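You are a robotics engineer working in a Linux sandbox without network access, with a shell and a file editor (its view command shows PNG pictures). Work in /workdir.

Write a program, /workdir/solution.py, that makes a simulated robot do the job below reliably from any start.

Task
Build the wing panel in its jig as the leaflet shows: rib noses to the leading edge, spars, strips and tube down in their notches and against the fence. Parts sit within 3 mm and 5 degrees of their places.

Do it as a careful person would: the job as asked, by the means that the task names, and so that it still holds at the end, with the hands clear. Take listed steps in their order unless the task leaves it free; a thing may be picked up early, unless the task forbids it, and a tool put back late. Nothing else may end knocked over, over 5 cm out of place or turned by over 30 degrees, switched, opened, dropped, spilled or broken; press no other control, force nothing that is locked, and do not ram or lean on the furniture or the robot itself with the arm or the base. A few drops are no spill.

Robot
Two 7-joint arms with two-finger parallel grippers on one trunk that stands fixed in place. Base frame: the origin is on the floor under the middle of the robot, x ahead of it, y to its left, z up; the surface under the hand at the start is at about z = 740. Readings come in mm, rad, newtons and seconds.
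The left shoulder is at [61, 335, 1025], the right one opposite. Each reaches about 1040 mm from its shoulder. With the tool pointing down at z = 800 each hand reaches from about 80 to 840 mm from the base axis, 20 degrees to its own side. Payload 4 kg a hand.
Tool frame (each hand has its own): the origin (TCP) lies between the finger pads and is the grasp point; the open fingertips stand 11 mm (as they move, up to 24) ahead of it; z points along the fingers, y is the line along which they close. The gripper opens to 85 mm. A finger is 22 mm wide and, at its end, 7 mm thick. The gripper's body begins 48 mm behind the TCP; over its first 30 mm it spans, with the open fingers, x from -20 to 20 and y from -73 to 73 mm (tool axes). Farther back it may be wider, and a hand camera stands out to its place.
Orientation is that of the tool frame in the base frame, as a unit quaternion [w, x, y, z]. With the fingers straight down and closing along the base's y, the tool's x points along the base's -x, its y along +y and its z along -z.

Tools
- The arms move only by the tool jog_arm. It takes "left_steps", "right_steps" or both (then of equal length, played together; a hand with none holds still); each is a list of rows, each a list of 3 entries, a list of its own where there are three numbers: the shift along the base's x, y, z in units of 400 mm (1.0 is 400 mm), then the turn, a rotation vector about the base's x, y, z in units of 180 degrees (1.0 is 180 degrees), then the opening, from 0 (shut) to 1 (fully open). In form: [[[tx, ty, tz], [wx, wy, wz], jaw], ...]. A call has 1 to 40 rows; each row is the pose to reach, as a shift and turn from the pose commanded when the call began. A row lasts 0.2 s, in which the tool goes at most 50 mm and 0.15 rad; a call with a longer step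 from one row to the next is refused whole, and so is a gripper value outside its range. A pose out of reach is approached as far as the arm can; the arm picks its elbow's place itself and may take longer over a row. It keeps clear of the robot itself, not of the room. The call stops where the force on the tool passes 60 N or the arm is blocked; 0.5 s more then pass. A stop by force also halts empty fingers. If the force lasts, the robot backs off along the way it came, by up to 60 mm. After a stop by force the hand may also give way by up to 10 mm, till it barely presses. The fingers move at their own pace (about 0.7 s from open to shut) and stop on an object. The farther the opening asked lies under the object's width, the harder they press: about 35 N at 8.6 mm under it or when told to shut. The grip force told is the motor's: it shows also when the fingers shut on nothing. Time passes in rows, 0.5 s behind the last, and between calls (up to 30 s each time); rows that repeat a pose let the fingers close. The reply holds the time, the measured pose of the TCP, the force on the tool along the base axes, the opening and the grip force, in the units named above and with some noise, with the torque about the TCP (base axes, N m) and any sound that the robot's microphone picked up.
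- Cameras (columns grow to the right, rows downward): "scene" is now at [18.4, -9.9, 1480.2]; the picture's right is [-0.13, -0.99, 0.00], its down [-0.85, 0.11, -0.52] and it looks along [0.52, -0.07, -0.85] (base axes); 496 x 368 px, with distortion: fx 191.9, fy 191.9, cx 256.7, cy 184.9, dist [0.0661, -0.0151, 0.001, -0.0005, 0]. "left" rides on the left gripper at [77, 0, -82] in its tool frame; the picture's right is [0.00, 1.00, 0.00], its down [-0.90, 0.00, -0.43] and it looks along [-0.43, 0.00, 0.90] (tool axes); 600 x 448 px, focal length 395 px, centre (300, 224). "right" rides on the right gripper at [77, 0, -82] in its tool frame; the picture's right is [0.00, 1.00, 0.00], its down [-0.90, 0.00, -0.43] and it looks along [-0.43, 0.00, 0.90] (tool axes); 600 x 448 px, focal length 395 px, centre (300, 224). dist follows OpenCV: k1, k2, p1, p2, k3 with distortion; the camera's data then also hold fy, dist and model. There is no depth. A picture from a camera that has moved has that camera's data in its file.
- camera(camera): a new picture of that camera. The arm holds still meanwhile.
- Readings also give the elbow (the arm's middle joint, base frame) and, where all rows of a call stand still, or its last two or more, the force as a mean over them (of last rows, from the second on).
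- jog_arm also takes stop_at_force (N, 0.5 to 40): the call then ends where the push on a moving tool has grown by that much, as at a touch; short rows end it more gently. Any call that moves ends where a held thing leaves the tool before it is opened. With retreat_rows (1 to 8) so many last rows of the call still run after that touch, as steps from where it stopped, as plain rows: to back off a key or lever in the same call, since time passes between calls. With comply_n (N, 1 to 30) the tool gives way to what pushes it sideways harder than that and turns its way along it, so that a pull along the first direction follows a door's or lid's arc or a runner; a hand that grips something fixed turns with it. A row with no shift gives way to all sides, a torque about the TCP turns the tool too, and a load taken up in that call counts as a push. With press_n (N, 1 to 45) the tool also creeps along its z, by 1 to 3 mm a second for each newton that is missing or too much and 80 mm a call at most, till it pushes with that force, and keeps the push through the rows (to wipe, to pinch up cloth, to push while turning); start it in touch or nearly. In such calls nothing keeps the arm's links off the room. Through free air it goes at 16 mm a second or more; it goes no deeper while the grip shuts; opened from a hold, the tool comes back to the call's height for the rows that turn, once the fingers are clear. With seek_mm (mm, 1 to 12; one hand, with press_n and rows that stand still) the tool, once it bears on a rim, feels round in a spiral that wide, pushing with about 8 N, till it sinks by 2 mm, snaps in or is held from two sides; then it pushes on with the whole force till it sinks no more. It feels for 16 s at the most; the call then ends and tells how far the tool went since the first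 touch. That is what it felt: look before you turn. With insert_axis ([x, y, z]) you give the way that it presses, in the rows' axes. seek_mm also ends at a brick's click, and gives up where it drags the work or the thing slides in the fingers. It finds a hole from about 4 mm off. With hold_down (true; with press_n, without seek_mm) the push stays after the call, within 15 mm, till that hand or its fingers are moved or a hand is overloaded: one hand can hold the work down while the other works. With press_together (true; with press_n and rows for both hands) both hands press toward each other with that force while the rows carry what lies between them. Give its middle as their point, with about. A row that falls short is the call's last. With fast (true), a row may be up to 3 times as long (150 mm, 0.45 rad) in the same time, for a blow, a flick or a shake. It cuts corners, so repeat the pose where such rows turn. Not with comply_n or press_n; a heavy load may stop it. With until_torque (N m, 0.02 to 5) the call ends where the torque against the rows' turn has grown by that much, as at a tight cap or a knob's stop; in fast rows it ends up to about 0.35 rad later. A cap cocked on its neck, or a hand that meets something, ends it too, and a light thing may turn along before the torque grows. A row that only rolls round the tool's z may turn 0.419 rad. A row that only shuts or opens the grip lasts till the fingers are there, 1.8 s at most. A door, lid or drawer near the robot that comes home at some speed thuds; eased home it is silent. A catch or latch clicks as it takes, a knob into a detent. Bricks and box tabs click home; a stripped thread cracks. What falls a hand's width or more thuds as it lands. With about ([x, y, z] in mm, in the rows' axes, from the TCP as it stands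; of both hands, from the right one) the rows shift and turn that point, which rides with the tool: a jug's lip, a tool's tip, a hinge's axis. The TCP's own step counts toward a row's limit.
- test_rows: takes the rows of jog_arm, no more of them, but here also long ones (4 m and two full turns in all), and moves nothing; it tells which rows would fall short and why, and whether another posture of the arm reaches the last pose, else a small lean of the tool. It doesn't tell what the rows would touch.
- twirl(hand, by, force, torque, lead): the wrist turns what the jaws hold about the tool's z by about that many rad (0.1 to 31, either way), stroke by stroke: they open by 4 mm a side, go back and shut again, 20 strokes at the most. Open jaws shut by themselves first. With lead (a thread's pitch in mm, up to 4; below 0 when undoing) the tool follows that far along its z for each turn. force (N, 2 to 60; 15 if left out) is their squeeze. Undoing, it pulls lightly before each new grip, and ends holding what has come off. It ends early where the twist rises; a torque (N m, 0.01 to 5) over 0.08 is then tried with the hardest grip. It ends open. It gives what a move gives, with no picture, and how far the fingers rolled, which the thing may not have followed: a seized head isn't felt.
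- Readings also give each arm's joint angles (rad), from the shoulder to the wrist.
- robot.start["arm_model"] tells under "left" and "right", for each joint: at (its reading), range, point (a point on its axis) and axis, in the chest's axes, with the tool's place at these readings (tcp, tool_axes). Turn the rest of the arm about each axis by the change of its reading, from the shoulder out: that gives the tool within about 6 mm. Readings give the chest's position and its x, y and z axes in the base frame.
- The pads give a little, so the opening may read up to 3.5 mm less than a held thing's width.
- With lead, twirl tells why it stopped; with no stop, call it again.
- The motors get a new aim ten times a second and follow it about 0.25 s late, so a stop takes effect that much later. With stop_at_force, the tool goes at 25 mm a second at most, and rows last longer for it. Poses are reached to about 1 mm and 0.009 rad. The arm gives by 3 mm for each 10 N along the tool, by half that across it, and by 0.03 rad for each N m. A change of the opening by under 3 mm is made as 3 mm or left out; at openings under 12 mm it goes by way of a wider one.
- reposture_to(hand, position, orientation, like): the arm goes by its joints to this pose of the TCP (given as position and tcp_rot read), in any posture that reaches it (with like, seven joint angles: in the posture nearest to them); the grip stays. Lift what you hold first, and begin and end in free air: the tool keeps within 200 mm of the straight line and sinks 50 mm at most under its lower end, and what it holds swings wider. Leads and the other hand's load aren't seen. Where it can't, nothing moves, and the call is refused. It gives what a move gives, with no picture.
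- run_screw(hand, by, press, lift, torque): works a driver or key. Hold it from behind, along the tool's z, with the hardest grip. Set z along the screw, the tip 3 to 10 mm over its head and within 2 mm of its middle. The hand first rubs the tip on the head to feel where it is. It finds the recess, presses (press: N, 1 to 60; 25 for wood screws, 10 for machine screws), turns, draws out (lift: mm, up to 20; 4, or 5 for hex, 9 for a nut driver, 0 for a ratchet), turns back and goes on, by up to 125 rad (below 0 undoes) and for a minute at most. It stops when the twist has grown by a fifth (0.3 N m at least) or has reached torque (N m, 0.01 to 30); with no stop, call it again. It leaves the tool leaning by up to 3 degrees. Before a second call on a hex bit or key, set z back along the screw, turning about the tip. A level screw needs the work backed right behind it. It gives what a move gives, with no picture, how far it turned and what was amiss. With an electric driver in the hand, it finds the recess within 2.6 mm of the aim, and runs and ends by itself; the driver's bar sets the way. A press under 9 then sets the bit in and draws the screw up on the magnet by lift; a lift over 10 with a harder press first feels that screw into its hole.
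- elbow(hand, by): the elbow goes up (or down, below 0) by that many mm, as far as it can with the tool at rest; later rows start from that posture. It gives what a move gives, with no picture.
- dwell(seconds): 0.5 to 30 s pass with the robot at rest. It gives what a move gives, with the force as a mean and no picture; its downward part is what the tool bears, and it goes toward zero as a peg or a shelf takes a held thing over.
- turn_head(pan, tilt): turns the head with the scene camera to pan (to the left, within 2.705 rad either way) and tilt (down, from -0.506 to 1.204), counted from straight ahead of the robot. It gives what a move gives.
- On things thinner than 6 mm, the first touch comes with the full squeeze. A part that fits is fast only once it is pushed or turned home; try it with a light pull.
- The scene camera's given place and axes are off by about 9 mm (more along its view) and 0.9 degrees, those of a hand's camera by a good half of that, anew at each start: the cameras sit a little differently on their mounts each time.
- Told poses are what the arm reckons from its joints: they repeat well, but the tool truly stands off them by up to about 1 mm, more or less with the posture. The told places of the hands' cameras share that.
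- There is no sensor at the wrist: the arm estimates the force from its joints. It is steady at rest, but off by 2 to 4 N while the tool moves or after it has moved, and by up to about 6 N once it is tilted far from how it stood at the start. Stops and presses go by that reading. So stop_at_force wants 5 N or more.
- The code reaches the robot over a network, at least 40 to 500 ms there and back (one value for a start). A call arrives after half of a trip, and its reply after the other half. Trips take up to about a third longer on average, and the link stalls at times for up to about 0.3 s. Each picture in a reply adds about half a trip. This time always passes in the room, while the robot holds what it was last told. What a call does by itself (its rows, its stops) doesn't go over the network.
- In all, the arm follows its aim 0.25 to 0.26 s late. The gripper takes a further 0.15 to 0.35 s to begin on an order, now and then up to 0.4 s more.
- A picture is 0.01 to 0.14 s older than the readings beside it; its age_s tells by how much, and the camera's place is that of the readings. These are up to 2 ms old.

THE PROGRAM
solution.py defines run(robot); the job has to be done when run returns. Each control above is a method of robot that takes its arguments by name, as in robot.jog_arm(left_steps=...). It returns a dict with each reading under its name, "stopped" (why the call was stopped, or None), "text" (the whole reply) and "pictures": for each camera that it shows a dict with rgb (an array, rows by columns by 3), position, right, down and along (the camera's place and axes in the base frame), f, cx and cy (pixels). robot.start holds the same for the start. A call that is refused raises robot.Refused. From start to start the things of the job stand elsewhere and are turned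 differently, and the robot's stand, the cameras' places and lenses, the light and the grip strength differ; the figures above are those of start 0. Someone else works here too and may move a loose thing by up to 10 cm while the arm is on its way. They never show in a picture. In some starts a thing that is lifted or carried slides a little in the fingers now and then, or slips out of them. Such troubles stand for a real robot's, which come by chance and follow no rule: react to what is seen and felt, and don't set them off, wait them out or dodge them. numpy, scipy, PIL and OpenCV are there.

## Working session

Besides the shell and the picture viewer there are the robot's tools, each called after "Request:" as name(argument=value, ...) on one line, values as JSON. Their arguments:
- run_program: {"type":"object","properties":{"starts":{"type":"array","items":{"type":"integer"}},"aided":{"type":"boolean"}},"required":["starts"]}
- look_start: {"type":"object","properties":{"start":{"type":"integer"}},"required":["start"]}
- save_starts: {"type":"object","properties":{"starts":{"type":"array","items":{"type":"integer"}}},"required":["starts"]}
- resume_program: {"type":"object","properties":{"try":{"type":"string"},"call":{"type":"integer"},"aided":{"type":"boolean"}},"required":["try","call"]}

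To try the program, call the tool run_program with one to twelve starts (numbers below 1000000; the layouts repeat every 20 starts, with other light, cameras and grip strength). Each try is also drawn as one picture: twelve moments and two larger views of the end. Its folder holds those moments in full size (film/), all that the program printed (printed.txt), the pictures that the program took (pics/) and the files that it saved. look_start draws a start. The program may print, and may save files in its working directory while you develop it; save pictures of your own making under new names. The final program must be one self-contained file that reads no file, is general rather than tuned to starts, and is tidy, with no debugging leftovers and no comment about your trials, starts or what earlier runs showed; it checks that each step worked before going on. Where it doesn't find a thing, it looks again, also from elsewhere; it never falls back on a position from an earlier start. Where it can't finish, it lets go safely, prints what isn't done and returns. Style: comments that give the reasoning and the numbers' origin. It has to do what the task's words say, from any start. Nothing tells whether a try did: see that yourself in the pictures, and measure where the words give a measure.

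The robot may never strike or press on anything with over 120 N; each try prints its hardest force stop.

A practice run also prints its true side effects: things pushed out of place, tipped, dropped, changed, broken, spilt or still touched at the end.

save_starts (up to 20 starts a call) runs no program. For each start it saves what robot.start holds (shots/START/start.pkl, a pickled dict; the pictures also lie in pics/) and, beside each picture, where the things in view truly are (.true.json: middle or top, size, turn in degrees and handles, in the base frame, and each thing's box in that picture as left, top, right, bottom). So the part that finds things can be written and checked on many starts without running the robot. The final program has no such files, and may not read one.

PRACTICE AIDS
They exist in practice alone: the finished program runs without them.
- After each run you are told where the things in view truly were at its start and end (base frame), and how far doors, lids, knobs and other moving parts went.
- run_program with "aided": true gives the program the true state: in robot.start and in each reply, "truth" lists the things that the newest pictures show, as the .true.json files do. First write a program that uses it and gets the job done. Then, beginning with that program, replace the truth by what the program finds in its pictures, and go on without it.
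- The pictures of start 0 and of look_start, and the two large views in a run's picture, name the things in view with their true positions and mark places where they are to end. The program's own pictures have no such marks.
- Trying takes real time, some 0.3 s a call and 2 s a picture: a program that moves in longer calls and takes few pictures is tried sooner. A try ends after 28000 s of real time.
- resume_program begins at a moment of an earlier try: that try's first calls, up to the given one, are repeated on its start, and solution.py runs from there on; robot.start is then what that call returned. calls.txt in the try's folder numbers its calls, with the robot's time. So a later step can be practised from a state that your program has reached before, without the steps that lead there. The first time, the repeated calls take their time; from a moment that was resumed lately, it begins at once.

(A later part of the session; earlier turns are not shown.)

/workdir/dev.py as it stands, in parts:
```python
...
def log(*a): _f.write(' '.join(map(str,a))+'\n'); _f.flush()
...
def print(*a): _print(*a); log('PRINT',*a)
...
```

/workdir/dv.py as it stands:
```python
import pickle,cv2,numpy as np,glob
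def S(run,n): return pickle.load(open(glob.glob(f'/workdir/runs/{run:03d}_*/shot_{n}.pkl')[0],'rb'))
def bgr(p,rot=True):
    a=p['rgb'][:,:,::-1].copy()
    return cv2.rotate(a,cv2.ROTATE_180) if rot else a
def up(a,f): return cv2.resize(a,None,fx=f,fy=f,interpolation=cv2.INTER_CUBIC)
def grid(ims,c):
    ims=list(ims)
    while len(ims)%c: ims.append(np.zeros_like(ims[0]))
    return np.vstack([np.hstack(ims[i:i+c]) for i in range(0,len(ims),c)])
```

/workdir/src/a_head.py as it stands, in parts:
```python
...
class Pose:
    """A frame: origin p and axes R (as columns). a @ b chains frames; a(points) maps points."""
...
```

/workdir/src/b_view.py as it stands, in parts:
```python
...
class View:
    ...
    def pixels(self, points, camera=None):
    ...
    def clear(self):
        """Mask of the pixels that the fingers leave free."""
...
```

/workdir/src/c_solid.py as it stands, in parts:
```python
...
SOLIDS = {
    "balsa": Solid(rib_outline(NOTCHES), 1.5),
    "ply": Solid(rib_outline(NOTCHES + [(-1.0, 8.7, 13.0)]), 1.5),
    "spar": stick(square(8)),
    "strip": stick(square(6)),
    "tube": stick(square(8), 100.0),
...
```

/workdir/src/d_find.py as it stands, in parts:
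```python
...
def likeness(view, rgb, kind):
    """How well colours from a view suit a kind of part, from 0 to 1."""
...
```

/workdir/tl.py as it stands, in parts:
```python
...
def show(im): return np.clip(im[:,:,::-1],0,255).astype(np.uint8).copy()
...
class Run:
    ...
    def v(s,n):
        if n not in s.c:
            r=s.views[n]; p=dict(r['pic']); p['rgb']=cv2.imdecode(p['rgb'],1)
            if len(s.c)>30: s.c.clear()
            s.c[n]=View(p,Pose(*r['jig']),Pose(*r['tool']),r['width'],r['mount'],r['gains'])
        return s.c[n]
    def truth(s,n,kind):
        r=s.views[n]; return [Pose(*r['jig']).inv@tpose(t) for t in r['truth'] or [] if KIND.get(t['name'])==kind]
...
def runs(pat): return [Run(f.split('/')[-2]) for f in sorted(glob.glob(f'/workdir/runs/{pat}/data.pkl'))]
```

```bash
cd /workdir && cat src/e_arm.py src/f_parts.py
```

```text
# ---------------------------------------------------------------------------------------------
# The arms.
# ---------------------------------------------------------------------------------------------
CAMERA = Pose((77, 0, -82), turn("y", -25.5) @ turn("z", 90))     # in the tool's frame
# The first six joints (degrees) with the hand ahead of its shoulder and the elbow out.
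POSTURES = {"left": [-50, 45, -65, 90, 40, 80], "right": [-50, 45, -65, 90, 40, 80]}


class Arm:
    """One arm with its gripper and camera. It takes and gives poses in the jig's frame; each arm
    has its own idea of where that is, which cancels most of its errors."""

    def __init__(self, robot, side):
        self.robot, self.side = robot, side
        self.sign = 1 if side == "left" else -1
        self.reply = robot.start
        self.jig = Pose()
        self.commanded = self.pose      # in the base frame; a call's rows count from it
        self.jaw = 85.0
        self.mount, self.gains = np.zeros(6), np.full(3, 1 / 230)
        self.swivel = 55.0              # how far the elbow is turned outward from straight up
        model = robot.start["arm_model"][side]
        chest = Pose(robot.start["chest position"], np.array(robot.start["chest axes"]).T)
        self.points, self.axes = chest(model["point"]), np.array(model["axis"]) @ chest.R.T
        self.zero, self.range = np.array(model["at"]), np.array(model["range"])
        self.tool = self.pose
        self.shoulder = self.points[1]

    @property
    def pose(self):
        w, x, y, z = self.reply[self.side + "_tcp_rot"]
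        return self.jig.inv @ Pose(self.reply[self.side + "_position"],
                                   Rotation.from_quat((x, y, z, w)).as_matrix())

    @property
    def aim(self):
        return self.jig.inv @ self.commanded

    @property
    def home(self):
        """The waiting place: high in front of its own shoulder, out of the other arm's way."""
        return self.jig.inv @ Pose((430, 400 * self.sign, 1010), hand_axes(180))

    @property
    def width(self):
        return self.reply[self.side + "_width"]

    def twist(self, pose):
        """About where the last joint stands (degrees), and the heading at which it is at zero:
        when the camera looks back at the shoulder, but for the 35 degrees that the elbow
        stands out to the side."""
        wrist = pose((0, 0, -WRIST)) - self.jig.inv(self.shoulder)
        middle = np.degrees(np.arctan2(wrist[1], wrist[0])) + 180 - 35 * self.sign
        return wrap(hand_angles(pose.R)[0] - middle), middle

    def angles(self, pose):
        """Yaw, lean and roll, the yaw unwound so that no turn passes the last joint's stop."""
        return np.r_[sum(self.twist(pose)), hand_angles(pose.R)[1:]]

    def reaches(self, pose):
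        """The wrist is neither too far, nor folded up, nor at the trunk, and the last joint is
        off its stops."""
        wrist = self.jig(pose((0, 0, -WRIST)))
        return (290 < np.linalg.norm(wrist - self.shoulder) < REACH and np.hypot(*wrist[:2]) > 240
                and abs(self.twist(pose)[0]) < 150)

    def links(self, joints):
        """For these joint angles, in the base frame: the tool's pose, and each joint's point and
        axis."""
        turns = Rotation.from_rotvec(self.axes * (joints - self.zero)[:, None]).as_matrix()
        moved, points, axes = Pose(), [], []
        for point, axis, R in zip(self.points, self.axes, turns):
            points.append(moved(point))
            axes.append(moved.R @ axis)
            moved = moved @ Pose(point - R @ point, R)
        return moved @ self.tool, np.array(points), np.array(axes)

    def posture(self, pose):
        """Joint angles for the pose with the elbow out, or None if they would lie near a stop or
        the hand would point along the forearm, where it cannot turn freely."""
        goal = self.jig @ pose
        reach = goal((0, 0, -WRIST)) - self.shoulder
        left = np.cross((0, 0, 1), reach)
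        # Normal of the plane through shoulder, elbow and wrist.
        normal = Rotation.from_rotvec(-self.sign * self.swivel * reach / np.linalg.norm(reach),
                                      degrees=True).apply(left / np.linalg.norm(left))
        joints = np.radians(POSTURES[self.side] + [-self.sign * self.twist(pose)[0]])
        for _ in range(40):
            tool, points, axes = self.links(joints)
            # An angle counts like the arc that it makes at 300 mm.
            miss = np.r_[goal.p - tool.p, 300 * Rotation.from_matrix(goal.R @ tool.R.T).as_rotvec(),
                         normal @ (self.shoulder - points[3])]
            if np.abs(miss).max() < 0.5:
                joints = np.radians(wrap(np.degrees(joints)))
                room = np.minimum(joints - self.range[:, 0], self.range[:, 1] - joints).min()
                return joints if room > 0.15 and joints[5] > 0.3 else None
            rates = np.c_[np.cross(axes, tool.p - points), 300 * axes,
                          np.cross(axes, points[3] - points) @ normal * (np.arange(7) < 3)]
            step = np.linalg.solve(rates @ rates.T + 100 * np.eye(7), rates @ miss)
            joints = joints + step * min(1.0, 0.4 / np.abs(step).max())
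        return None

    def go(self, *waypoints, jaw=None, pace=45.0, rest=0, stop=None):
        """Straight lines through the waypoints at pace mm a row, then rest rows standing still.
        With stop (N) it halts at a touch. Returns why the robot stopped early, or None."""
        self.jaw = self.jaw if jaw is None else jaw
        path, last = [], self.aim
        for goal in waypoints:
            a, b = self.angles(last), self.angles(goal)
            # A row may turn 0.15 rad (8.6 degrees) at the most.
            count = int(max(1, np.ceil(np.linalg.norm(goal.p - last.p) / pace),
                            np.ceil(np.abs(b - a).sum() / 8.0)))
            path += [self.jig @ Pose(last.p + (goal.p - last.p) * t, hand_axes(*(a + (b - a) * t)))
                     for t in np.arange(1, count + 1) / count]
            last = goal
        path += [path[-1]] * rest
        extra = {} if stop is None else {"stop_at_force": stop}
        for first in range(0, len(path), 40):
            start, chunk = self.commanded, path[first:first + 40]
            rows = [[((pose.p - start.p) / 400).tolist(),
                     (Rotation.from_matrix(pose.R @ start.R.T).as_rotvec() / np.pi).tolist(),
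                     self.jaw / 85.0] for pose in chunk]
            self.reply = self.robot.jog_arm(**{self.side + "_steps": rows}, **extra)
            self.commanded, reached = chunk[-1], self.jig @ self.pose
            miss = reached.gap(self.commanded)
            if self.reply["stopped"] and stop is not None and len(waypoints) == 1:
                # After a touch the commanded pose stays on the line, as far as the tool got.
                way = (path[-1].p - start.p) / max(np.linalg.norm(path[-1].p - start.p), 1e-6)
                self.commanded = Pose(start.p + way * ((reached.p - start.p) @ way), start.R)
            elif self.reply["stopped"] or max(np.linalg.norm(miss[:3]) / 8,
                                              np.linalg.norm(miss[3:]) / 2) > 1:
                self.commanded = reached
            else:
                continue
            return self.reply["stopped"] or "it fell short"
        return None

    def move(self, *waypoints, **how):
        """As go, through free air, where nothing should stop the arm."""
        stopped = self.go(*waypoints, **how)
        if stopped:
            raise Trouble(f"the {self.side} arm did not get there: {stopped}")

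    def fly(self, goal, exact=True, **how):
        """To the goal by a way that stays above everything on the table."""
        if self.aim.p[2] < FLYING - 1:
            self.move(self.aim.shifted((0, 0, FLYING - self.aim.p[2])), pace=30)
        stopped = self.go(goal.shifted((0, 0, max(0.0, FLYING - goal.p[2]))), goal, **how)
        if stopped and (exact or self.reply["stopped"]):
            raise Trouble(f"the {self.side} arm did not get there: {stopped}")

    def grip(self, opening):
        """Sets the fingers; a row that does nothing else lasts till they are there."""
        self.go(self.aim, jaw=opening, rest=2)

    def settle(self, goal, yaw_within=0.3, tries=6):
        """The arm leaves out steps under about 1 mm and 0.5 degrees, so it lands a little off, and
        differently each time that it comes from farther away. Come again till it is close."""
        self.move(goal, rest=1)
        for _ in range(tries):
            off = self.pose.p - goal.p
            spin = Rotation.from_matrix(self.pose.R @ goal.R.T).as_rotvec(degrees=True)
            if np.abs(off).max() < 0.65 and abs(spin[2]) < yaw_within and np.abs(spin).max() < 0.45:
                break
            # Half of the miss is taken for a lasting offset of the commanded pose.
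            drift = Rotation.from_rotvec(spin / 2, degrees=True).as_matrix()
            self.commanded = self.jig @ Pose(self.aim.p + off / 2, drift @ self.aim.R)
            self.move(Pose(goal.p + (0, 0, 4), turn("z", 1.3) @ goal.R), goal)

    def swing(self, goal):
        """To a pose high above the table by the joints. Along straight lines the elbow drifts to
        where it likes; this way the posture is always a good one."""
        # On the way the tool may sink 50 mm.
        if self.aim.p[2] < FLYING + 29:
            self.move(self.aim.shifted((0, 0, FLYING + 30 - self.aim.p[2])), pace=30)
        joints = self.posture(goal)
        if joints is None:
            return self.fly(goal)
        pose = self.jig @ goal
        x, y, z, w = Rotation.from_matrix(pose.R).as_quat()
        try:
            self.reply = self.robot.reposture_to(hand=self.side, position=pose.p.tolist(),
                                                 orientation=[w, x, y, z], like=joints.tolist())
        except self.robot.Refused:
            return self.fly(goal, exact=False)
        self.commanded = pose
        if self.reply["stopped"] or np.linalg.norm(self.pose.p - goal.p) > 8:
            self.commanded = self.jig @ self.pose

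    def look(self):
        picture = self.robot.camera(camera=self.side)["pictures"][self.side]
        self.gains = white_balance(picture["rgb"], self.gains)
        return View(picture, self.jig, self.pose, self.width, self.mount, self.gains)

    def look_at(self, target, offset, yaw=180.0, show=None):
        """A picture of the target from about target + offset, the hand's heading about yaw, with
        the points show in it if that can be. Out of reach, the hand turns about the line of
        sight and draws toward its waiting place."""
        distance = np.linalg.norm(offset)
        homeward = (self.home.p - target - offset) * (1, 1, 0)
        homeward *= distance / max(np.linalg.norm(homeward), 1.0)
        options = []
        for step in np.arange(0, 1, 0.08):
            way = -(offset + step * homeward)
            way /= np.linalg.norm(way)
            for spin in range(-90, 91, 15):
                x, y, z = turn("z", -yaw - spin) @ way
                # The middle of what the fingers leave free lies 14 degrees off the tool's axis.
                roll = np.arcsin(np.clip(y / 0.97, -1, 1))
                lean = np.arctan2(x, -z) - np.arctan2(0.243, 0.97 * np.cos(roll))
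                axes = hand_axes(yaw + spin, np.degrees(lean), np.degrees(roll))
                pose = Pose(target - distance * way - axes @ CAMERA.p, axes)
                if axes[2, 2] < -0.7 and pose.p[2] > FLYING + 20 and self.reaches(pose):
                    q = (pose @ CAMERA).inv([target] if show is None else show)
                    # The free part of the picture, in focal lengths from its middle.
                    outside = (np.abs(q[:, :2] / q[:, 2:] - (0, -0.17)) - (0.73, 0.37)).max()
                    options.append((step + abs(spin) / 150 + 4 * max(outside, 0), pose))
        for _, pose in sorted(options, key=lambda option: option[0]):
            if self.posture(pose) is not None:
                self.swing(pose)
                # Pictures are a little older than the readings, so come to rest first.
                self.go(self.aim, jaw=85.0, rest=2)
                return self.look()
        raise Trouble(f"the {self.side} hand cannot get a view of that place")


# ---------------------------------------------------------------------------------------------
# The leaflet's steps.
# ---------------------------------------------------------------------------------------------
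class Stock:
    """Where a kind of part is laid out: the hand on that side, the middle and half size of the
    area, the height above the table, and the turns in which the parts usually lie."""

    def __init__(self, side, middle, half, rest, angles):
        self.side, self.half, self.angles = side, np.array(half, float), angles
        self.middle = np.array([*middle, rest - BOARD])


RACK = Stock("right", (-20, -380), (200, 200), 15.3, np.arange(-45, 46, 2))
RAILS = Stock("left", (0, 330), (190, 170), 12.3, np.arange(60, 121, 1))
STOCKS = {"ply": RACK, "balsa": RACK, "spar": RAILS, "strip": RAILS, "leading": RAILS,
          "trailing": RAILS,
          "tube": Stock("left", (-190, 60), (140, 330), 0, np.arange(0, 180, 3)),
          "tip": Stock("right", (-190, -160), (140, 330), 0, np.arange(0, 360, 3))}


class Part:
    """A part and how to handle it. place is its pose in the jig. The fingers may take it at any
    of the spots (x, y in its own axes), their tips coming down to toe above its underside.
    In the jig the tips have to stay above floor; if need be the part slides the rest."""

    def __init__(self, name, kind, place, spots, toe, floor=2.0):
        self.name, self.kind, self.place = name, kind, place
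        self.spots, self.toe, self.floor = spots, toe, floor
        self.solid, self.stock = SOLIDS[kind], STOCKS[kind]
        self.stick, self.rib = self.solid.long == 1, kind in ("ply", "balsa")
        self.keyed = kind not in ("spar", "strip", "tube")          # has a front and a back
        self.width = np.ptp(self.solid.box, axis=0)[1 - self.solid.long]
        if kind == "tip":
            self.width = 27.5                                       # where it is gripped

    def doubt(self, along=0.0, across=0.0, up=0.0, roll=0.0, pitch=0.0, yaw=0.0):
        """Freedoms for fit_solid, named as the part lies."""
        if self.stick:
            return across, along, up, pitch, roll, yaw
        return along, across, up, roll, pitch, yaw

    def distance(self, a, b):
        """How far the corner that moves most lies apart in two poses."""
        return np.linalg.norm(a(self.solid.corners) - b(self.solid.corners), axis=1).max()


def leaflet():
    """The parts in the leaflet's order."""
    y = FENCE_Y - 165.0 - GAP
    bays = [(0, 20), (0, 60)]       # midway between two ribs, and near a stick's middle
    # The fence stands 5 mm from the first rib and the last rib 5 mm from the tip, too near for a
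    # finger: it stays above them. The tip is held at its rear, where that rib is lowest. The
    # finger at the lower spar thickens upward and would meet the front comb.
    return ([Part("lower spar", "spar", level(27, y, BED), bays, 1.0, floor=14.5),
             Part("rib 1", "ply", level(0, STATIONS[0], BED), [(13, 0)], 16.5, floor=FENCE_TOP + 1)]
            + [Part(f"rib {k + 1}", "ply" if k < 3 else "balsa", level(0, STATIONS[k], BED),
                    [(13, 0)], 14.0) for k in range(1, 9)]
            + [Part("leading edge", "leading", level(81.5, y, BED), bays, 2.5),
               Part("trailing edge", "trailing", level(-88, y, BED), bays, -4.0),
               Part("joiner tube", "tube", level(-1, y + 115, BED + 13), [(0, -16)], 1.2),
               Part("wing tip", "tip", level(0, -181.5, BED), [(-64, 1.2)], 3.5, floor=26.0),
               Part("top spar", "spar", level(27, y, BED + 19.7), bays, -3.0),
               Part("front strip", "strip", level(55, y, BED + 17.3), bays, -3.0),
               Part("rear strip", "strip", level(-38, y, BED + 13.3), bays, -3.0)])
```

```bash
cd /workdir && cat src/g_build.py
```

```text
# ---------------------------------------------------------------------------------------------
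# The job.
# ---------------------------------------------------------------------------------------------
CARRY = 64.0        # a carried part's underside above the plan: 24 over the fence
HOVER = 50.0        # where it is measured: near the plan's lines, but clear of all if it has slid
OVER = Pose((0, 0, 32))     # from a grip to where the fingertips are clear of any part
FIXTURES = [(Pose(), block(*box)) for box in JIG_BOXES[:3]]


class Load:
    """A part in a hand: its pose in the tool's frame, the point that it is held at, and the pose
    that it was taken from."""

    def __init__(self, arm, part, held, point, origin):
        self.arm, self.part, self.held, self.point, self.origin = arm, part, held, point, origin

    @property
    def pose(self):
        return self.arm.pose @ self.held

    @property
    def lost(self):
        return self.arm.width < self.part.width / 2

    def raise_to(self, height):
        """Straight up, slowly as long as it may still be in a slot."""
        rise = height - (self.arm.aim @ self.held).p[2]
        if rise > 1:
            self.arm.move(self.arm.aim.shifted((0, 0, min(rise, 15))), pace=5)
        if rise > 16:
            self.arm.move(self.arm.aim.shifted((0, 0, rise - 15)))

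    def release(self):
        self.arm.grip(self.part.width + 5)
        self.arm.move(self.arm.aim.shifted((0, 0, 16)), pace=4)


class Builder:
    def __init__(self, robot):
        self.robot = robot
        self.arms = {side: Arm(robot, side) for side in ("left", "right")}
        self.placed = []
        # Each arm's errors change a little with its posture: the jig as last seen from close by.
        self.local = {side: Pose() for side in self.arms}
        self.skews = {}
        self.load = None

    def other(self, arm):
        return self.arms["left" if arm.side == "right" else "right"]

    def park(self, arm):
        if np.linalg.norm(arm.aim.p - arm.home.p) > 20:
            arm.swing(arm.home)

    # -- Getting ready --------------------------------------------------------------------------

    def find_jig(self):
        """The jig's rough pose in the base frame, from the head's camera."""
        for pan in (None, 0.0, 0.4, -0.4):
            if pan is not None:
                self.robot.turn_head(pan=pan, tilt=0.95)
            picture = self.robot.camera(camera="scene")["pictures"]["scene"]
            jig, score = spot_jig(View(picture), (550, 0, TABLE_GUESS + BOARD), (350, 550))
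            if score > 0.6:
                return jig
        raise Trouble("the jig is not to be seen")

    def calibrate(self, arm):
        """Finds the camera's true mount and the jig's true pose, from all round."""
        views = []
        for attempt in range(3):
            # Heading, and how far the camera stands along it and above the plan.
            for yaw, ahead, up in ((180, 50, 255), (-90, -125, 190), (180, -105, 195), (90, 80, 205)):
                yaw *= arm.sign
                target = np.array([-10.0, (60 - 50 * attempt) * arm.sign, 0])
                views.append(arm.look_at(target, turn("z", yaw) @ (ahead, 0, up), yaw))
            try:
                arm.mount, jig, misfit = calibrate(views)
            except Trouble:
                continue
            if misfit < 1.5:
                arm.jig = arm.jig @ jig
                return
        raise Trouble(f"the {arm.side} camera's pictures of the jig do not agree")

    def prepare(self):
        for arm in self.arms.values():
            arm.swing(arm.home)
        jig = self.find_jig()
        for arm in self.arms.values():
            arm.jig = jig
            self.calibrate(arm)
            self.park(arm)

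    # -- Finding and taking a part --------------------------------------------------------------

    def examine(self, arm, part, rough):
        """The exact pose, from a close look across the part, and how clearly it shows (0 to 2)."""
        across = rough.yaw + (0 if part.stick else 90)
        yaw = min((across, across + 180),
                  key=lambda yaw: abs(arm.twist(Pose(rough.p, hand_axes(yaw)))[0]))
        view = arm.look_at(rough((0, 0, 10)), turn("z", yaw) @ (-110, 0, 235), yaw,
                           rough(part.solid.corners))
        fits = []
        for about in (0, 180) if part.keyed and part.kind != "tip" else (0,):
            # A rib that was jolted stays leaning in its slot.
            for lean in (0, -12, 12) if part.rib else (0,):
                pose = rough @ Pose(R=turn("z", about) @ turn("x", lean))
                doubt = part.doubt(along=0 if part.stick else 16, across=7, yaw=3.5)
                pose, clear = fit_solid([view], part.solid, pose, doubt)
                if part.stick:
                    pose, clear = fit_solid([view], part.solid, find_ends(view, part.solid, pose),
                                            part.doubt(along=3, across=2, yaw=0.5))
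                fits.append((pose, clear.sum() - 0.15 * (lean != 0)))
        pose, score = max(fits, key=lambda fit: fit[1])
        return pose, score * colour_suits(view, part.kind, pose)

    def locate(self, arm, part):
        """Looks over the stock from one place after another, at last for parts in any turn. A true
        part shows at 0.9 or more and other things at under 0.7; poor light lowers both."""
        stock = part.stock
        for n, shift in enumerate([(0, 0), (0, 130), (0, -130), (-110, 0), (110, 0)]):
            view = arm.look_at(stock.middle + (*shift, 0), np.array([-90.0, 0, 480]))
            angles = stock.angles if n < 3 else np.arange(0, 180 * (1 + (part.kind == "tip")), 1.5)
            for score, rough in spot(view, part.kind, stock.middle, stock.half, angles):
                if score > 0.2:
                    pose, score = self.examine(arm, part, rough)
                    if score > 0.85 - 0.04 * n:
                        return pose
        raise Trouble("it is not to be found")

    def choose_grip(self, arm, part, pose):
        """The part's pose (a part without front and back may count either way round), and the
        spot and the tool's pose in the part's frame: as upright as the arm's reach allows."""
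        heading = 90 if part.stick else 180
        options = [(abs(lean) + 12 * n + 20 * (hand > 0), lean, spot_, about, hand)
                   for n, spot_ in enumerate(part.spots) for lean in range(-44, 31, 2)
                   for about in ((0,) if part.keyed else (0, 180)) for hand in (0, 180)]
        toe = max(part.toe, 1.2 - BOARD - pose.p[2])
        for _, lean, spot_, about, hand in sorted(options):
            axes = hand_axes(heading + hand, lean)
            # The pad's middle, 9 mm behind its tip, is at the spot and its lowest corner at toe.
            rise = 11 * abs(axes[2, 0]) - 9 * axes[2, 2]
            grip = Pose(np.array([*spot_, toe + rise]) - (FINGERTIP - 9) * axes[:, 2], axes)
            turned = pose @ level(0, 0, 0, about)
            if all(arm.reaches(at.shifted((0, 0, up - at.p[2])) @ grip)
                   for at in (turned, part.place) for up in (at.p[2], CARRY)):
                return turned, Pose((*spot_, toe + rise)), grip
        raise Trouble("it lies out of reach")

    def approach(self, arm, part, pose):
        """Brings the open fingers over the part for a last look: someone may have moved it, and
        the leading edge's round side shows best from straight above. Returns as choose_grip."""
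        for _ in range(2):
            pose, point, grip = self.choose_grip(arm, part, pose)
            above = pose @ OVER @ grip
            arm.fly(above, jaw=part.width + (14 if part.kind == "tip" else 9))
            arm.settle(above)
            view = arm.look()
            doubt = part.doubt(along=0 if part.stick else 3, across=5, yaw=1.5)
            pose, clear = fit_solid([view], part.solid, pose, doubt, point.p)
            if part.kind == "leading":
                turned, other = fit_solid([view], part.solid, pose @ level(0, 0, 0, 180), doubt)
                if other[0] > max(clear[0] + 0.1, 0.5):
                    pose = turned
                    continue
            if clear[0] > 0.4:
                return pose, point, grip
        raise Trouble("it no longer lies where it was")

    def pick(self, arm, part, pose):
        pose, point, grip = self.approach(arm, part, pose)
        goal = pose @ grip
        arm.settle(pose @ OVER @ grip, 0.5)
        if arm.go(goal, pace=5, stop=10) and arm.pose.p[2] > goal.p[2] + 2:
            raise Trouble("the fingers met something on the way down")
        arm.grip(0)
        # The pads give, so the opening may read up to 3.5 mm under the width.
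        if not -min(3.5, part.width / 2) < arm.width - part.width < 1.5:
            raise Trouble(f"the fingers shut to {arm.width:.1f} mm")
        # The pads have centred the part and turned it parallel to themselves.
        held = arm.pose.inv @ pose @ point
        across = held.R[:, 1 - part.solid.long]
        square_up = Rotation.from_rotvec(np.cross(across, (0, np.sign(across[1]), 0))).as_matrix()
        held = Pose(held.p * (1, 0, 1), square_up @ held.R) @ point.inv
        self.load = Load(arm, part, held, point.p, level(*pose.p, pose.yaw))
        self.load.raise_to(CARRY)

    def let_go(self, arm):
        """Frees the hand after some trouble. What it still holds goes back where it came from."""
        load, self.load = self.load, None
        if load and not load.lost:
            load.raise_to(CARRY)
            goal = load.origin @ load.held.inv
            arm.move(goal.shifted((0, 0, CARRY - load.origin.p[2])), pace=30)
            arm.settle(goal.shifted((0, 0, 30)))
            arm.go(goal.shifted((0, 0, -1)), pace=3, stop=8)
            load.release()
        elif arm.jaw == 0:
            arm.grip(arm.width + 5)
        arm.fly(arm.aim.shifted((0, 0, max(0.0, FLYING - arm.aim.p[2]))))

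    # -- Putting it in --------------------------------------------------------------------------

    def obstacles(self):
        return FIXTURES + [(part.place, part.solid) for part in self.placed]

    def fingers(self, arm):
        tool = self.local[arm.side].inv @ arm.pose
        return [(tool, block(*box)) for box in finger_boxes(arm.width)]

    def side_view(self, arm, part, height):
        """A picture of the part at that height over its place, from aslant on the arm's side."""
        pose = level(*part.place.p[:2], height)
        # A hand that points far along its forearm cannot turn freely, so aim short of the part.
        short, offset, yaw = (((-70, -40), (-160, -110, 270), 0) if part.stick else
                              ((0, 100 * arm.sign), (-40, 100 * arm.sign, 230), 180))
        view = arm.look_at(pose((*short, 8)), np.array(offset, float), yaw, pose(part.solid.corners))
        # In such postures the camera points up to half a degree off. The printed lines tell how,
        # until the ribs and edges hide them; by then each kind of view has been taken.
        told, key = view.camera, (arm.side, part.stick)
        view.camera = told.nudged(self.skews.get(key, np.zeros(6)))
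        if len(self.placed) < 10:
            covers = [(at, solid.box) for at, solid in self.obstacles() + [(pose, part.solid)]]
            jig, share = fit_jig(view, Pose(), covers, (7, 4, 2), (3.0, 0.5))
            if share > 0.7:
                view.camera = jig.inv @ view.camera
                self.skews[key] = told.gap(view.camera)
        return view

    def feel_fence(self, load):
        """Touches the fence with the stick's end, behind the ribs, to learn where that end is."""
        arm, part = load.arm, load.part

        def at(y, z):
            return self.local[arm.side] @ level(-90, part.place.p[1] + y, z) @ load.held.inv

        arm.move(Pose((at(-9, CARRY).p[0], *arm.aim.p[1:]), arm.aim.R), at(-9, CARRY), pace=30)
        arm.settle(at(-9, HOVER))
        arm.move(at(-9, 28), pace=5, stop=8)
        if not arm.go(at(9, 28), pace=0.6, stop=5) or load.lost:
            raise Trouble("its end did not meet the fence")
        error = GAP - (part.place.inv @ self.local[arm.side].inv @ load.pose).p[1]
        load.held = load.held @ Pose((0, error, 0))
        arm.move(at(-3, 28), at(-3, HOVER), pace=12)
        # A finger has 7.5 mm to spare on either side between two ribs.
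        if abs(error) > 6:
            raise Trouble("it is held too near a rib's station")

    def measure(self, load):
        """With the part hovering over its place, finds how it sits in the fingers and where the
        jig is. The hand's own camera looks along the part and cannot tell whether it has slid
        down or tipped, so the other hand looks from the side."""
        arm, part = load.arm, load.part
        local = self.local[arm.side]
        arm.settle(local @ level(*part.place.p[:2], HOVER) @ load.held.inv, 0.15)
        side = self.side_view(self.other(arm), part, HOVER)
        own = arm.look()
        covers = [(at, solid.box) for at, solid in self.obstacles() + [(load.pose, part.solid)]]
        jig, share = fit_jig(own, local, covers)
        if share > 0.5:
            under = part.place.p * (1, 1, 0)
            local = self.local[arm.side] = level(*jig(under), jig.yaw) @ Pose(-under)
        pose, clear = fit_solid([side], part.solid, local.inv @ load.pose,
                                part.doubt(along=0 if part.stick else 4, up=9, pitch=5), load.point,
                                self.obstacles() + self.fingers(arm))
        pose = local @ pose if clear[0] > 0.35 else load.pose
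        doubt = part.doubt(along=0 if part.stick else 3, across=2.5, yaw=1)
        load.held = arm.pose.inv @ fit_solid([own], part.solid, pose, doubt, load.point)[0]

    def lower(self, load):
        """Lowers the part into its place. Returns how far above its goal it stopped."""
        arm, part = load.arm, load.part
        local = self.local[arm.side]
        x, y, seat = part.place.p

        def at(z, aside=0.0):
            return local @ level(x + aside, y, z) @ load.held.inv

        tips = load.held.inv([(-11, 0, FINGERTIP), (11, 0, FINGERTIP)])[:, 2].min()
        goal = max(seat, part.floor - tips)
        # The two edges pass the ribs' ends a little outboard, or they would tip the ribs out.
        aside = 1.6 * np.sign(x) if part.kind in ("leading", "trailing") else 0.0
        arm.settle(at(44, aside), 0.25 if part.rib else 0.12)
        stopped = None
        if aside:
            stopped = arm.go(at(17, aside), pace=3, stop=8)
            if not stopped:
                arm.move(at(16.5, aside / 8))
        if not stopped:
            arm.go(at(goal - (1.5 if goal == seat else 0)), pace=2.5, stop=8)
        if load.lost:
            raise Trouble("it slipped out of the fingers")
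        return (local.inv @ load.pose).p[2] - goal

    def insert(self, load):
        if load.part.stick:
            self.feel_fence(load)
        else:
            load.arm.move(level(*load.part.place.p[:2], CARRY) @ load.held.inv, pace=30)
        for _ in range(3):
            self.measure(load)
            # A part that misses its slots stands on their rims, 7 mm or more too high.
            if self.lower(load) < 4:
                self.load = None
                return load.release()
            load.raise_to(HOVER)
        raise Trouble("it does not go into its place")

    def seated(self, part):
        """Looks whether the part lies in its place; returns its pose, or None."""
        arm = self.arms["right"]
        self.park(self.other(arm))
        view = self.side_view(arm, part, part.place.p[2])
        pose, found = fit_solid([view], part.solid, part.place,
                                part.doubt(along=4, up=9, pitch=3), others=self.obstacles())
        return pose, found

    def install(self, part):
        arm = self.arms[part.stock.side]
        for attempt in range(3):
            try:
                self.park(self.other(arm))
                self.pick(arm, part, self.locate(arm, part))
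                self.insert(self.load)
                return self.seated(part)
            except Trouble as trouble:
                print(f"{part.name}: {trouble}")
                self.let_go(arm)
                if "found" in str(trouble):
                    break

    def build(self):
        self.prepare()
        for part in leaflet():
            self.install(part)
            self.placed.append(part)
        for arm in self.arms.values():
            self.park(arm)


def run(robot):
    Builder(robot).build()
```

```bash
cd /workdir && cat dev.py ev.py tl.py t34.py
```

```text
# ---- development logging (not part of the final program) ----
import pickle, traceback, time
np.set_printoptions(precision=2,suppress=True,linewidth=200)
_f=open('log.txt','w'); _D={'views':[],'fits':[],'calls':[]}; _S={'part':None,'step':'','t':0,'truth':None,'b':None,'all':{},'rel':None}
def log(*a): _f.write(' '.join(map(str,a))+'\n'); _f.flush()
_print=print
def print(*a): _print(*a); log('PRINT',*a)
_KIND={'plywood rib':'ply','balsa rib':'balsa','trailing edge':'trailing','leading edge':'leading','carbon strip':'strip','spruce spar':'spar','brass joiner tube':'tube','wing tip':'tip'}
class _Robot:
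    def __init__(s,r): s._r=r; s.start=r.start; s.Refused=r.Refused; s.n=0
    def __getattr__(s,k):
        def call(**kw):
            rep=getattr(s._r,k)(**kw); s.n+=1
            _S['t']=rep.get('time',_S['t']); T=rep.get('truth'); T=T['things'] if isinstance(T,dict) else T
            if T is not None: _S['truth']=T
            if k=='camera': _S['pic']=rep['pictures'][kw['camera']]
            _D['calls'].append(dict(n=s.n,call=k,part=_S['part'],step=_S['step'],truth=T,kw=kw,rep={q:v for q,v in rep.items() if q not in('pictures','truth','text')}))
            if rep.get('stopped'): log('    STOP',s.n,_S['step'],str(rep['stopped']).split('): ')[-1][:40])
            for line in rep.get('text','').split('\n'):
                if 'sound' in line.lower() or 'thud' in line.lower(): log('    SOUND',s.n,line[:100])
            return rep
        return call
def _near(arm,kind,P):
    if not _S['truth']: return ''
    S=SOLIDS[kind]; W=arm.jig@P; c=W((S.box[0]+S.box[1])/2)
    t=min([t for t in _S['truth'] if _KIND.get(t['name'])==kind],key=lambda t:np.linalg.norm(t['centre']-c),default=None)
    return '' if t is None else f"T{np.round((t['centre']-c)@W.R,1)} y{wrap(t['yaw']+90-W.yaw):.0f} t{t['tilt']}"
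_look=Arm.look
def look(arm):
    v=_look(arm); p=dict(_S['pic']); p['rgb']=cv2.imencode('.png',np.asarray(p['rgb']))[1]; v.n=len(_D['views']); v.arm=arm
    j7=np.degrees(arm.reply[arm.side+'_joint angles'][6]); miss=np.abs(arm.pose.gap(arm.aim)).max()
    if abs(j7)>160 or miss>2: log('   j7',round(j7),round(arm.twist(arm.pose)[0]),hand_angles(arm.pose.R),miss)
    _D['views'].append(dict(n=arm.robot.n,part=_S['part'],step=_S['step'],side=arm.side,pic=p,jig=(arm.jig.p,arm.jig.R),tool=(arm.pose.p,arm.pose.R),width=arm.width,mount=arm.mount,gains=arm.gains,truth=_S['truth'],q=arm.reply[arm.side+'_joint angles'],elbow=arm.reply[arm.side+'_elbow'],twist=arm.twist(arm.pose)[0]))
    return v
Arm.look=look
_fit=fit_solid
def fit_solid(views,solid,pose,doubt,pivot=(0,0,0),others=(),**kw):
    out=_fit(views,solid,pose,doubt,pivot,others,**kw); P,sh=out[:2]; kind=[k for k in SOLIDS if SOLIDS[k] is solid][0]
    _D['fits'].append(dict(part=_S['part'],step=_S['step'],views=[v.n for v in views],cams=[(v.camera.p,v.camera.R) for v in views],kind=kind,start=(pose.p,pose.R),doubt=doubt,pivot=pivot,pose=(P.p,P.R),share=sh,others=[(a.p,a.R,s.outline,s.half,s.frame.p,s.frame.R) for a,s in others]))
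    if _S['step']!='examine': log('   fit',_S['step'],[v.n for v in views],(pose@Pose(pivot)).gap(P@Pose(pivot)),sh,_near(views[-1].arm,kind,P))
    return out
_fj=fit_jig
def fit_jig(view,jig,covers=(),*a,**kw):
    J,s=_fj(view,jig,covers,*a,**kw)
    if covers: log('   jig',view.n,Pose().gap(J),round(s,2))
    return J,s
_cal=calibrate
def calibrate(views):
    m,j,e=_cal(views); log('cal',m,j.p,round(j.yaw,2),round(e,2)); return m,j,e
_spot=spot
def spot(view,kind,*a,**kw):
    F=_spot(view,kind,*a,**kw); log('   spot',view.n,kind,[(round(s,2),*np.round([*P.p[:2],P.yaw]).astype(int).tolist()) for s,P in F]); return F
def _wrap(name):
    f=getattr(Builder,name)
    def g(b,*a,**kw):
        old=_S['step']; _S['step']=name; k=len(_D['fits'])
        if name=='install': _S['part']=a[0].name; log(f"{_S['t']:.0f}s call {b.robot.n}",a[0].name)
        if name=='feel_fence': h=a[0].held
        try: r=f(b,*a,**kw)
        except Trouble as e: log('   TROUBLE',b.robot.n,name,e); raise
        finally: _S['step']=old
        if name=='examine': log('   examine',len(_D['views'])-1,round(r[1],2),[round(float(f['share'].sum()),2) for f in _D['fits'][k:]],a[2].gap(r[0]),_near(a[0],a[1].kind,r[0]))
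        if name=='choose_grip': log('   grip',hand_angles(r[2].R),r[1].p)
        if name=='feel_fence': log('   fence',h.gap(a[0].held)[1].round(2))
        if name=='lower':
            arm,part=a[0].arm,a[0].part; P=b.local[arm.side].inv@a[0].pose
            log('   lower',b.robot.n,round(r,2),part.place.gap(P),arm.reply[arm.side+'_contact_force'],arm.width,_near(arm,part.kind,a[0].pose))
        return r
    setattr(Builder,name,g)
for _n in [n for n in vars(Builder) if n[0]!='_' and n not in('other','park','obstacles','fingers','side_view','build')]: _wrap(_n)
_run=run
def run(robot):
    try: _run(_Robot(robot))
    except Exception: log('CRASH',[l.strip()[-40:] for l in traceback.format_exc().split('\n') if 'File' in l and ', in g' not in l][-4:],traceback.format_exc().split('\n')[-2]); _print(traceback.format_exc()[-80:])
    finally:
        log('end',_S['t']); pickle.dump(_D,open('data.pkl','wb'))
from tl import *
import sys,re
def final(r):
    J=Pose(*[v for v in r.views if v['side']=='left'][-1]['jig']); T=[c['truth'] for c in r.calls if c['truth']]
    if not T: return 'no truth'
    T=max(T[-25:][::-1],key=len); bad=[]; worst=0
    E={}
    for p in leaflet():
        c=p.place((p.solid.box[0]+p.solid.box[1])/2); C=[t for t in T if KIND.get(t['name'])==p.kind]
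        if not C:
            if p.kind!='tip': bad.append(p.name+'?')
            continue
        t=min(C,key=lambda t:np.linalg.norm(J.inv(t['centre'])-c)); E[p.name]=(J.inv(t['centre'])-c,t,p)
    off=np.median([e[0] for e in E.values()],0)
    for n,(d,t,p) in E.items():
        d=d-off; y=wrap(t['yaw']+90-J.yaw); y=y if p.keyed else (y+90)%180-90
        if p.kind=='tip': continue
        if np.linalg.norm(d)>2.4 or abs(y)>2 or t['tilt']>2: bad.append(f"{n}{np.round(d,0)}y{y:.0f}t{t['tilt']}")
        else: worst=max(worst,np.linalg.norm(d))
    return f"worst {worst:.1f} "+('OK' if not bad else 'BAD '+' '.join(bad))
def events(r):
    out=[]; last={}
    for c in r.calls:
        rep=c['rep']
        if not c['truth'] or c['call']!='jog_arm' or not c['part']: continue
        p=PARTS[c['part']]; s=p.stock.side
        if c['step'] not in('pick','feel_fence','measure','insert','lower') or rep[s+'_gripper_force']<5: last.pop(s,None); continue
        w,x,y,z=rep[s+'_tcp_rot']; H=Pose(rep[s+'_position'],Rotation.from_quat((x,y,z,w)).as_matrix())
        C=[t for t in c['truth'] if KIND.get(t['name'])==p.kind]
        if not C: continue
        t=min(C,key=lambda t:np.linalg.norm(H((0,0,20))-t['centre'])); rel=H.inv(t['centre'])
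        if s in last and np.linalg.norm(rel-last[s])>2.2: out.append(f"{c['n']}:{c['part']}/{c['step']}{np.round(rel-last[s]).astype(int)}t{t['tilt']}w{rep[s+'_width']}")
        last[s]=rel
    return out
if __name__=='__main__':
  for r in runs(sys.argv[1]):
    L=open(f'runs/{r.name}/log.txt').read().split('\n')
    print(r.name,L[-2],final(r))
    e=events(r)
    if e: print('   slides',' '.join(e[:12]))
    for l in [l for l in L if re.match('PRINT|CRASH|.*SOUND|.* j7',l)][:int(sys.argv[2]) if len(sys.argv)>2 else 6]: print('   ',l[:150])
import pickle,time,glob
exec(''.join(open(f).read() for f in sorted(glob.glob('/workdir/src/[a-y]_*.py'))))
np.set_printoptions(precision=2,suppress=True,linewidth=170)
from dv import up,grid
def show(im): return np.clip(im[:,:,::-1],0,255).astype(np.uint8).copy()
KIND={'plywood rib':'ply','balsa rib':'balsa','trailing edge':'trailing','leading edge':'leading','carbon strip':'strip','spruce spar':'spar','brass joiner tube':'tube','wing tip':'tip'}
PARTS={p.name:p for p in leaflet()}
def things(T): return T['things'] if isinstance(T,dict) else T
def tpose(t): return level(*t['centre'][:2],t['foot_top_z'][0],t['yaw']+90)
def draw(v,solid,pose,z=1,im=None,col=(0,0,255),others=()):
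    im=up(show(v.rgb),z) if im is None else im
    p,t=solid.edges(v,pose,others)
    for q in v.pixels(pose(p)): cv2.circle(im,tuple(np.rint(((q+0.5)*z-0.5)*16).astype(int).tolist()),10,col,-1,cv2.LINE_AA,4)
    return im
class Run:
    def __init__(s,name):
        s.name=name; d=pickle.load(open(f'/workdir/runs/{name}/data.pkl','rb')); s.views=d['views']; s.fits=d['fits']; s.calls=d.get('calls'); s.c={}
    def v(s,n):
        if n not in s.c:
            r=s.views[n]; p=dict(r['pic']); p['rgb']=cv2.imdecode(p['rgb'],1)
            if len(s.c)>30: s.c.clear()
            s.c[n]=View(p,Pose(*r['jig']),Pose(*r['tool']),r['width'],r['mount'],r['gains'])
        return s.c[n]
    def truth(s,n,kind):
        r=s.views[n]; return [Pose(*r['jig']).inv@tpose(t) for t in r['truth'] or [] if KIND.get(t['name'])==kind]
    def sheet(s,ns,c=2,f='v/a.png',z=1):
        cv2.imwrite(f,up(grid([cv2.putText(show(s.v(n).rgb),f"{n} {s.views[n]['part']} {s.views[n]['step']}",(5,20),0,0.6,(0,0,255),2) for n in ns],c),z))
def others(f): return [(Pose(p,R),Solid(o,h,Pose(fp,fR),50)) for p,R,o,h,fp,fR in f['others']]
def runs(pat): return [Run(f.split('/')[-2]) for f in sorted(glob.glob(f'/workdir/runs/{pat}/data.pkl'))]
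from tl import *
import sys
def trace(name,a,b):
    r=Run(name); print(name)
    for c in r.calls[a-1:b]:
        if c['call']!='jog_arm' or not c['truth']: continue
        p=PARTS[c['part']]; s=p.stock.side; rep=c['rep']
        if s+'_steps' not in c['kw']: continue
        w,x,y,z=rep[s+'_tcp_rot']; H=Pose(rep[s+'_position'],Rotation.from_quat((x,y,z,w)).as_matrix())
        C=[t for t in c['truth'] if KIND.get(t['name'])==p.kind]; t=min(C,key=lambda t:np.linalg.norm(H((0,0,20))-t['centre']))
        print(' ',c['n'],c['step'],rep['time'],H.p.round().astype(int),'rel',H.inv(t['centre']).round().astype(int),'z',t['foot_top_z'],'t',t['tilt'],'w',rep[s+'_width'],np.round(rep[s+'_contact_force']).astype(int),(rep['stopped'] or '')[-75:-45])
if __name__=='__main__':
    trace('018_start25',31,37); trace('017_start35',318,334); trace('018_start29',194,197)
```

View /workdir/start0/pics/000_scene.png

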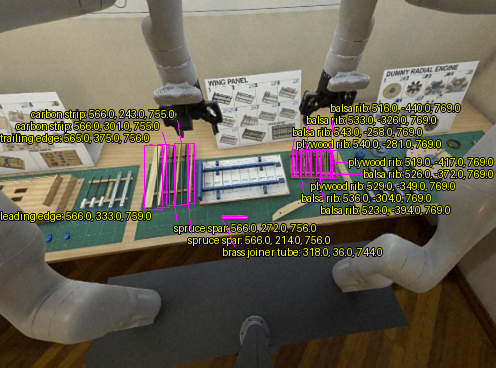

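```bash
cd /workdir && cat t37.py; ls runs; ls runs/018_start25; nproc; free -g
```

```text
from tl import *
class R: pass
r=Run('018_start20'); rb=R(); rb.start=pickle.load(open('shots/0/start.pkl','rb'))
for side in ('left','right'):
    a=Arm(rb,side); V=[v for v in r.views if v['side']==side]
    print(side,'fk',np.max([np.abs(a.links(np.array(v['q']))[0].gap(Pose(*v['jig'])@Pose(*v['tool']))) for v in V],0))
    q=np.radians(POSTURES[side]+[0]); T,p,_=a.links(q); print(' nominal',T.p.round(),hand_angles(T.R).round(),p[3].round(),np.degrees(a.posture(a.home)).round() if a.posture(a.home) is not None else None)
    t=time.time(); Q=[]
    for v in V:
        a.jig=Pose(*v['jig']); Q.append(a.posture(Pose(*v['tool'])))
    print(' none',[(v['part'],v['step']) for v,q in zip(V,Q) if q is None][:12],(time.time()-t)/len(V)); Q=np.degrees([q for q in Q if q is not None]); print(Q.min(0).round(),Q.max(0).round())
for r in runs('01[578]_*'):
    for n in [n for n,v in enumerate(r.views) if v['part']=='joiner tube' and v['step']=='locate'][:1]:
        v=r.v(n); T=r.truth(n,'tube')[0]; st=STOCKS['tube']; F=spot(v,'tube',st.middle,st.half,st.angles,2)
        e=[m for m,w in enumerate(r.views) if w['part']=='joiner tube' and w['step']=='examine'][0]; f=[f for f in r.fits if f['views'][-1]==e][-1]
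        print(r.name[9:],[(round(s,2),int(np.linalg.norm(P.p-T.p))) for s,P in F],colour_suits(r.v(e),'tube',Pose(*f['pose'])),end='; ')
002_start1
003_start0
004_start0
005_start0
006_start0
007_start2
007_start6
008_start14
008_start15
008_start6
009_start0
010_start0
011_start0
012_start0
013_start15
013_start18
013_start2
013_start21
013_start4
013_start6
014_start4
014_start6
015_start22
015_start24
015_start26
015_start35
017_start35
018_start20
018_start21
018_start22
018_start23
018_start25
018_start26
018_start27
018_start28
018_start29
018_start30
018_start31
018_start32
calls.txt
data.pkl
film
film.png
log.txt
pics
printed.txt
solution.py
2
               total        used        free      shared  buff/cache   available
Mem:               3           0           2           0           0           3
Swap:              0           0           0
```

```bash
cd /workdir && cat > t38.py <<'E'
from tl import *
ims=[]
for r in runs('01[578]_*'):
    E=[m for m,w in enumerate(r.views) if w['part']=='joiner tube' and w['step']=='examine']
    for e in E[:2]:
        f=[f for f in r.fits if f['views'][-1]==e][-1]; v=r.v(e); P=Pose(*f['pose'])
        T=r.truth(e,'tube'); d=np.linalg.norm(T[0].p-P.p) if T else -1
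        mask = np.zeros(v.rgb.shape[:2], np.uint8)
        outline = cv2.convexHull(np.rint(v.pixels(P(SOLIDS['tube'].corners))).astype(np.int32))
        c = v.rgb[cv2.fillConvexPoly(mask, outline, 1) & v.clear() > 0]
        t=np.log(c*v.gains+0.03); q=np.c_[t[:,0]-t[:,1],t[:,2]-t[:,1],t[:,1]]
        print(r.name[9:],e,round(d),f['share'],round(float(likeness(v,c,'tube').mean()),2),np.percentile(q,[20,50,80],axis=0).T.round(2).tolist())
        uv=v.pixels(P.p).astype(int); im=np.pad(show(v.rgb),((100,100),(120,120),(0,0)))[uv[1]+40:uv[1]+160,uv[0]:uv[0]+240]
        ims.append(cv2.putText(im.copy(),f"{r.name[9:]} {round(d)}",(2,12),0,0.45,(0,0,255),1))
cv2.imwrite('v/a.png',grid(ims,5))
E
python t38.py
```

```text
24 93 1 [1.   0.88] 0.39 [[-0.21, 0.19, 0.27], [-1.21, -0.94, -0.61], [-1.45, -0.27, -0.06]]
26 103 2 [0.65 0.85] 0.61 [[-0.03, 0.04, 0.14], [-0.87, -0.59, -0.37], [-1.22, -0.0, 0.21]]
35 82 2 [0.92 0.77] 0.59 [[-0.08, -0.06, 0.03], [-0.86, -0.24, 0.01], [-1.34, 0.03, 0.07]]
20 81 2 [0.8  0.81] 0.15 [[-0.13, 0.24, 0.3], [-1.22, -1.1, -0.62], [-1.32, -0.81, -0.36]]
21 81 2 [0.92 0.81] 0.56 [[0.03, 0.04, 0.08], [-0.91, -0.45, -0.2], [-1.44, 0.15, 0.18]]
22 91 2 [0.87 0.87] 0.14 [[-0.12, 0.24, 0.32], [-1.29, -1.17, -0.68], [-1.54, -0.77, -0.2]]
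23 84 2 [0.88 0.81] 0.48 [[0.01, 0.09, 0.18], [-0.91, -0.68, -0.51], [-1.46, 0.07, 0.28]]
25 106 315 [0.14 0.29] 0.22 [[-0.32, 0.07, 0.08], [-0.2, -0.17, -0.13], [-0.72, -0.07, -0.04]]
25 107 285 [0.31 0.44] 0.37 [[-0.2, -0.01, 0.05], [-0.2, -0.17, -0.13], [-0.97, -0.13, -0.07]]
26 81 2 [0.51 0.62] 0.61 [[-0.07, 0.0, 0.12], [-0.86, -0.59, -0.35], [-1.19, -0.01, 0.2]]
27 84 2 [0.78 0.72] 0.11 [[-0.15, 0.28, 0.3], [-1.14, -1.03, -0.54], [-1.37, -0.92, -0.8]]
28 82 136 [0.2  0.45] 0.03 [[0.05, 0.17, 0.19], [-0.45, -0.36, -0.16], [-1.24, -1.0, -0.12]]
28 83 289 [0.15 0.17] 0.09 [[-0.37, 0.1, 0.11], [-0.21, -0.18, -0.11], [-0.68, -0.04, 0.01]]
29 88 268 [0.87 0.32] 0.05 [[0.15, 0.19, 0.22], [-0.5, -0.45, -0.36], [-1.01, -0.13, -0.08]]
29 91 266 [0.87 0.36] 0.04 [[0.14, 0.2, 0.22], [-0.48, -0.44, -0.34], [-1.02, -0.14, -0.09]]
30 81 1 [0.85 0.85] 0.52 [[-0.03, 0.04, 0.17], [-1.1, -0.59, -0.35], [-1.39, -0.12, 0.16]]
31 106 2 [0.88 0.76] 0.52 [[-0.09, 0.12, 0.18], [-0.92, -0.77, -0.55], [-1.35, -0.06, 0.18]]
32 83 217 [0.64 0.36] 0.07 [[0.15, 0.17, 0.18], [-0.48, -0.44, -0.39], [-0.9, -0.18, -0.11]]
32 86 210 [0.64 0.22] 0.08 [[0.15, 0.16, 0.17], [-0.48, -0.44, -0.4], [-0.88, -0.18, -0.1]]
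```

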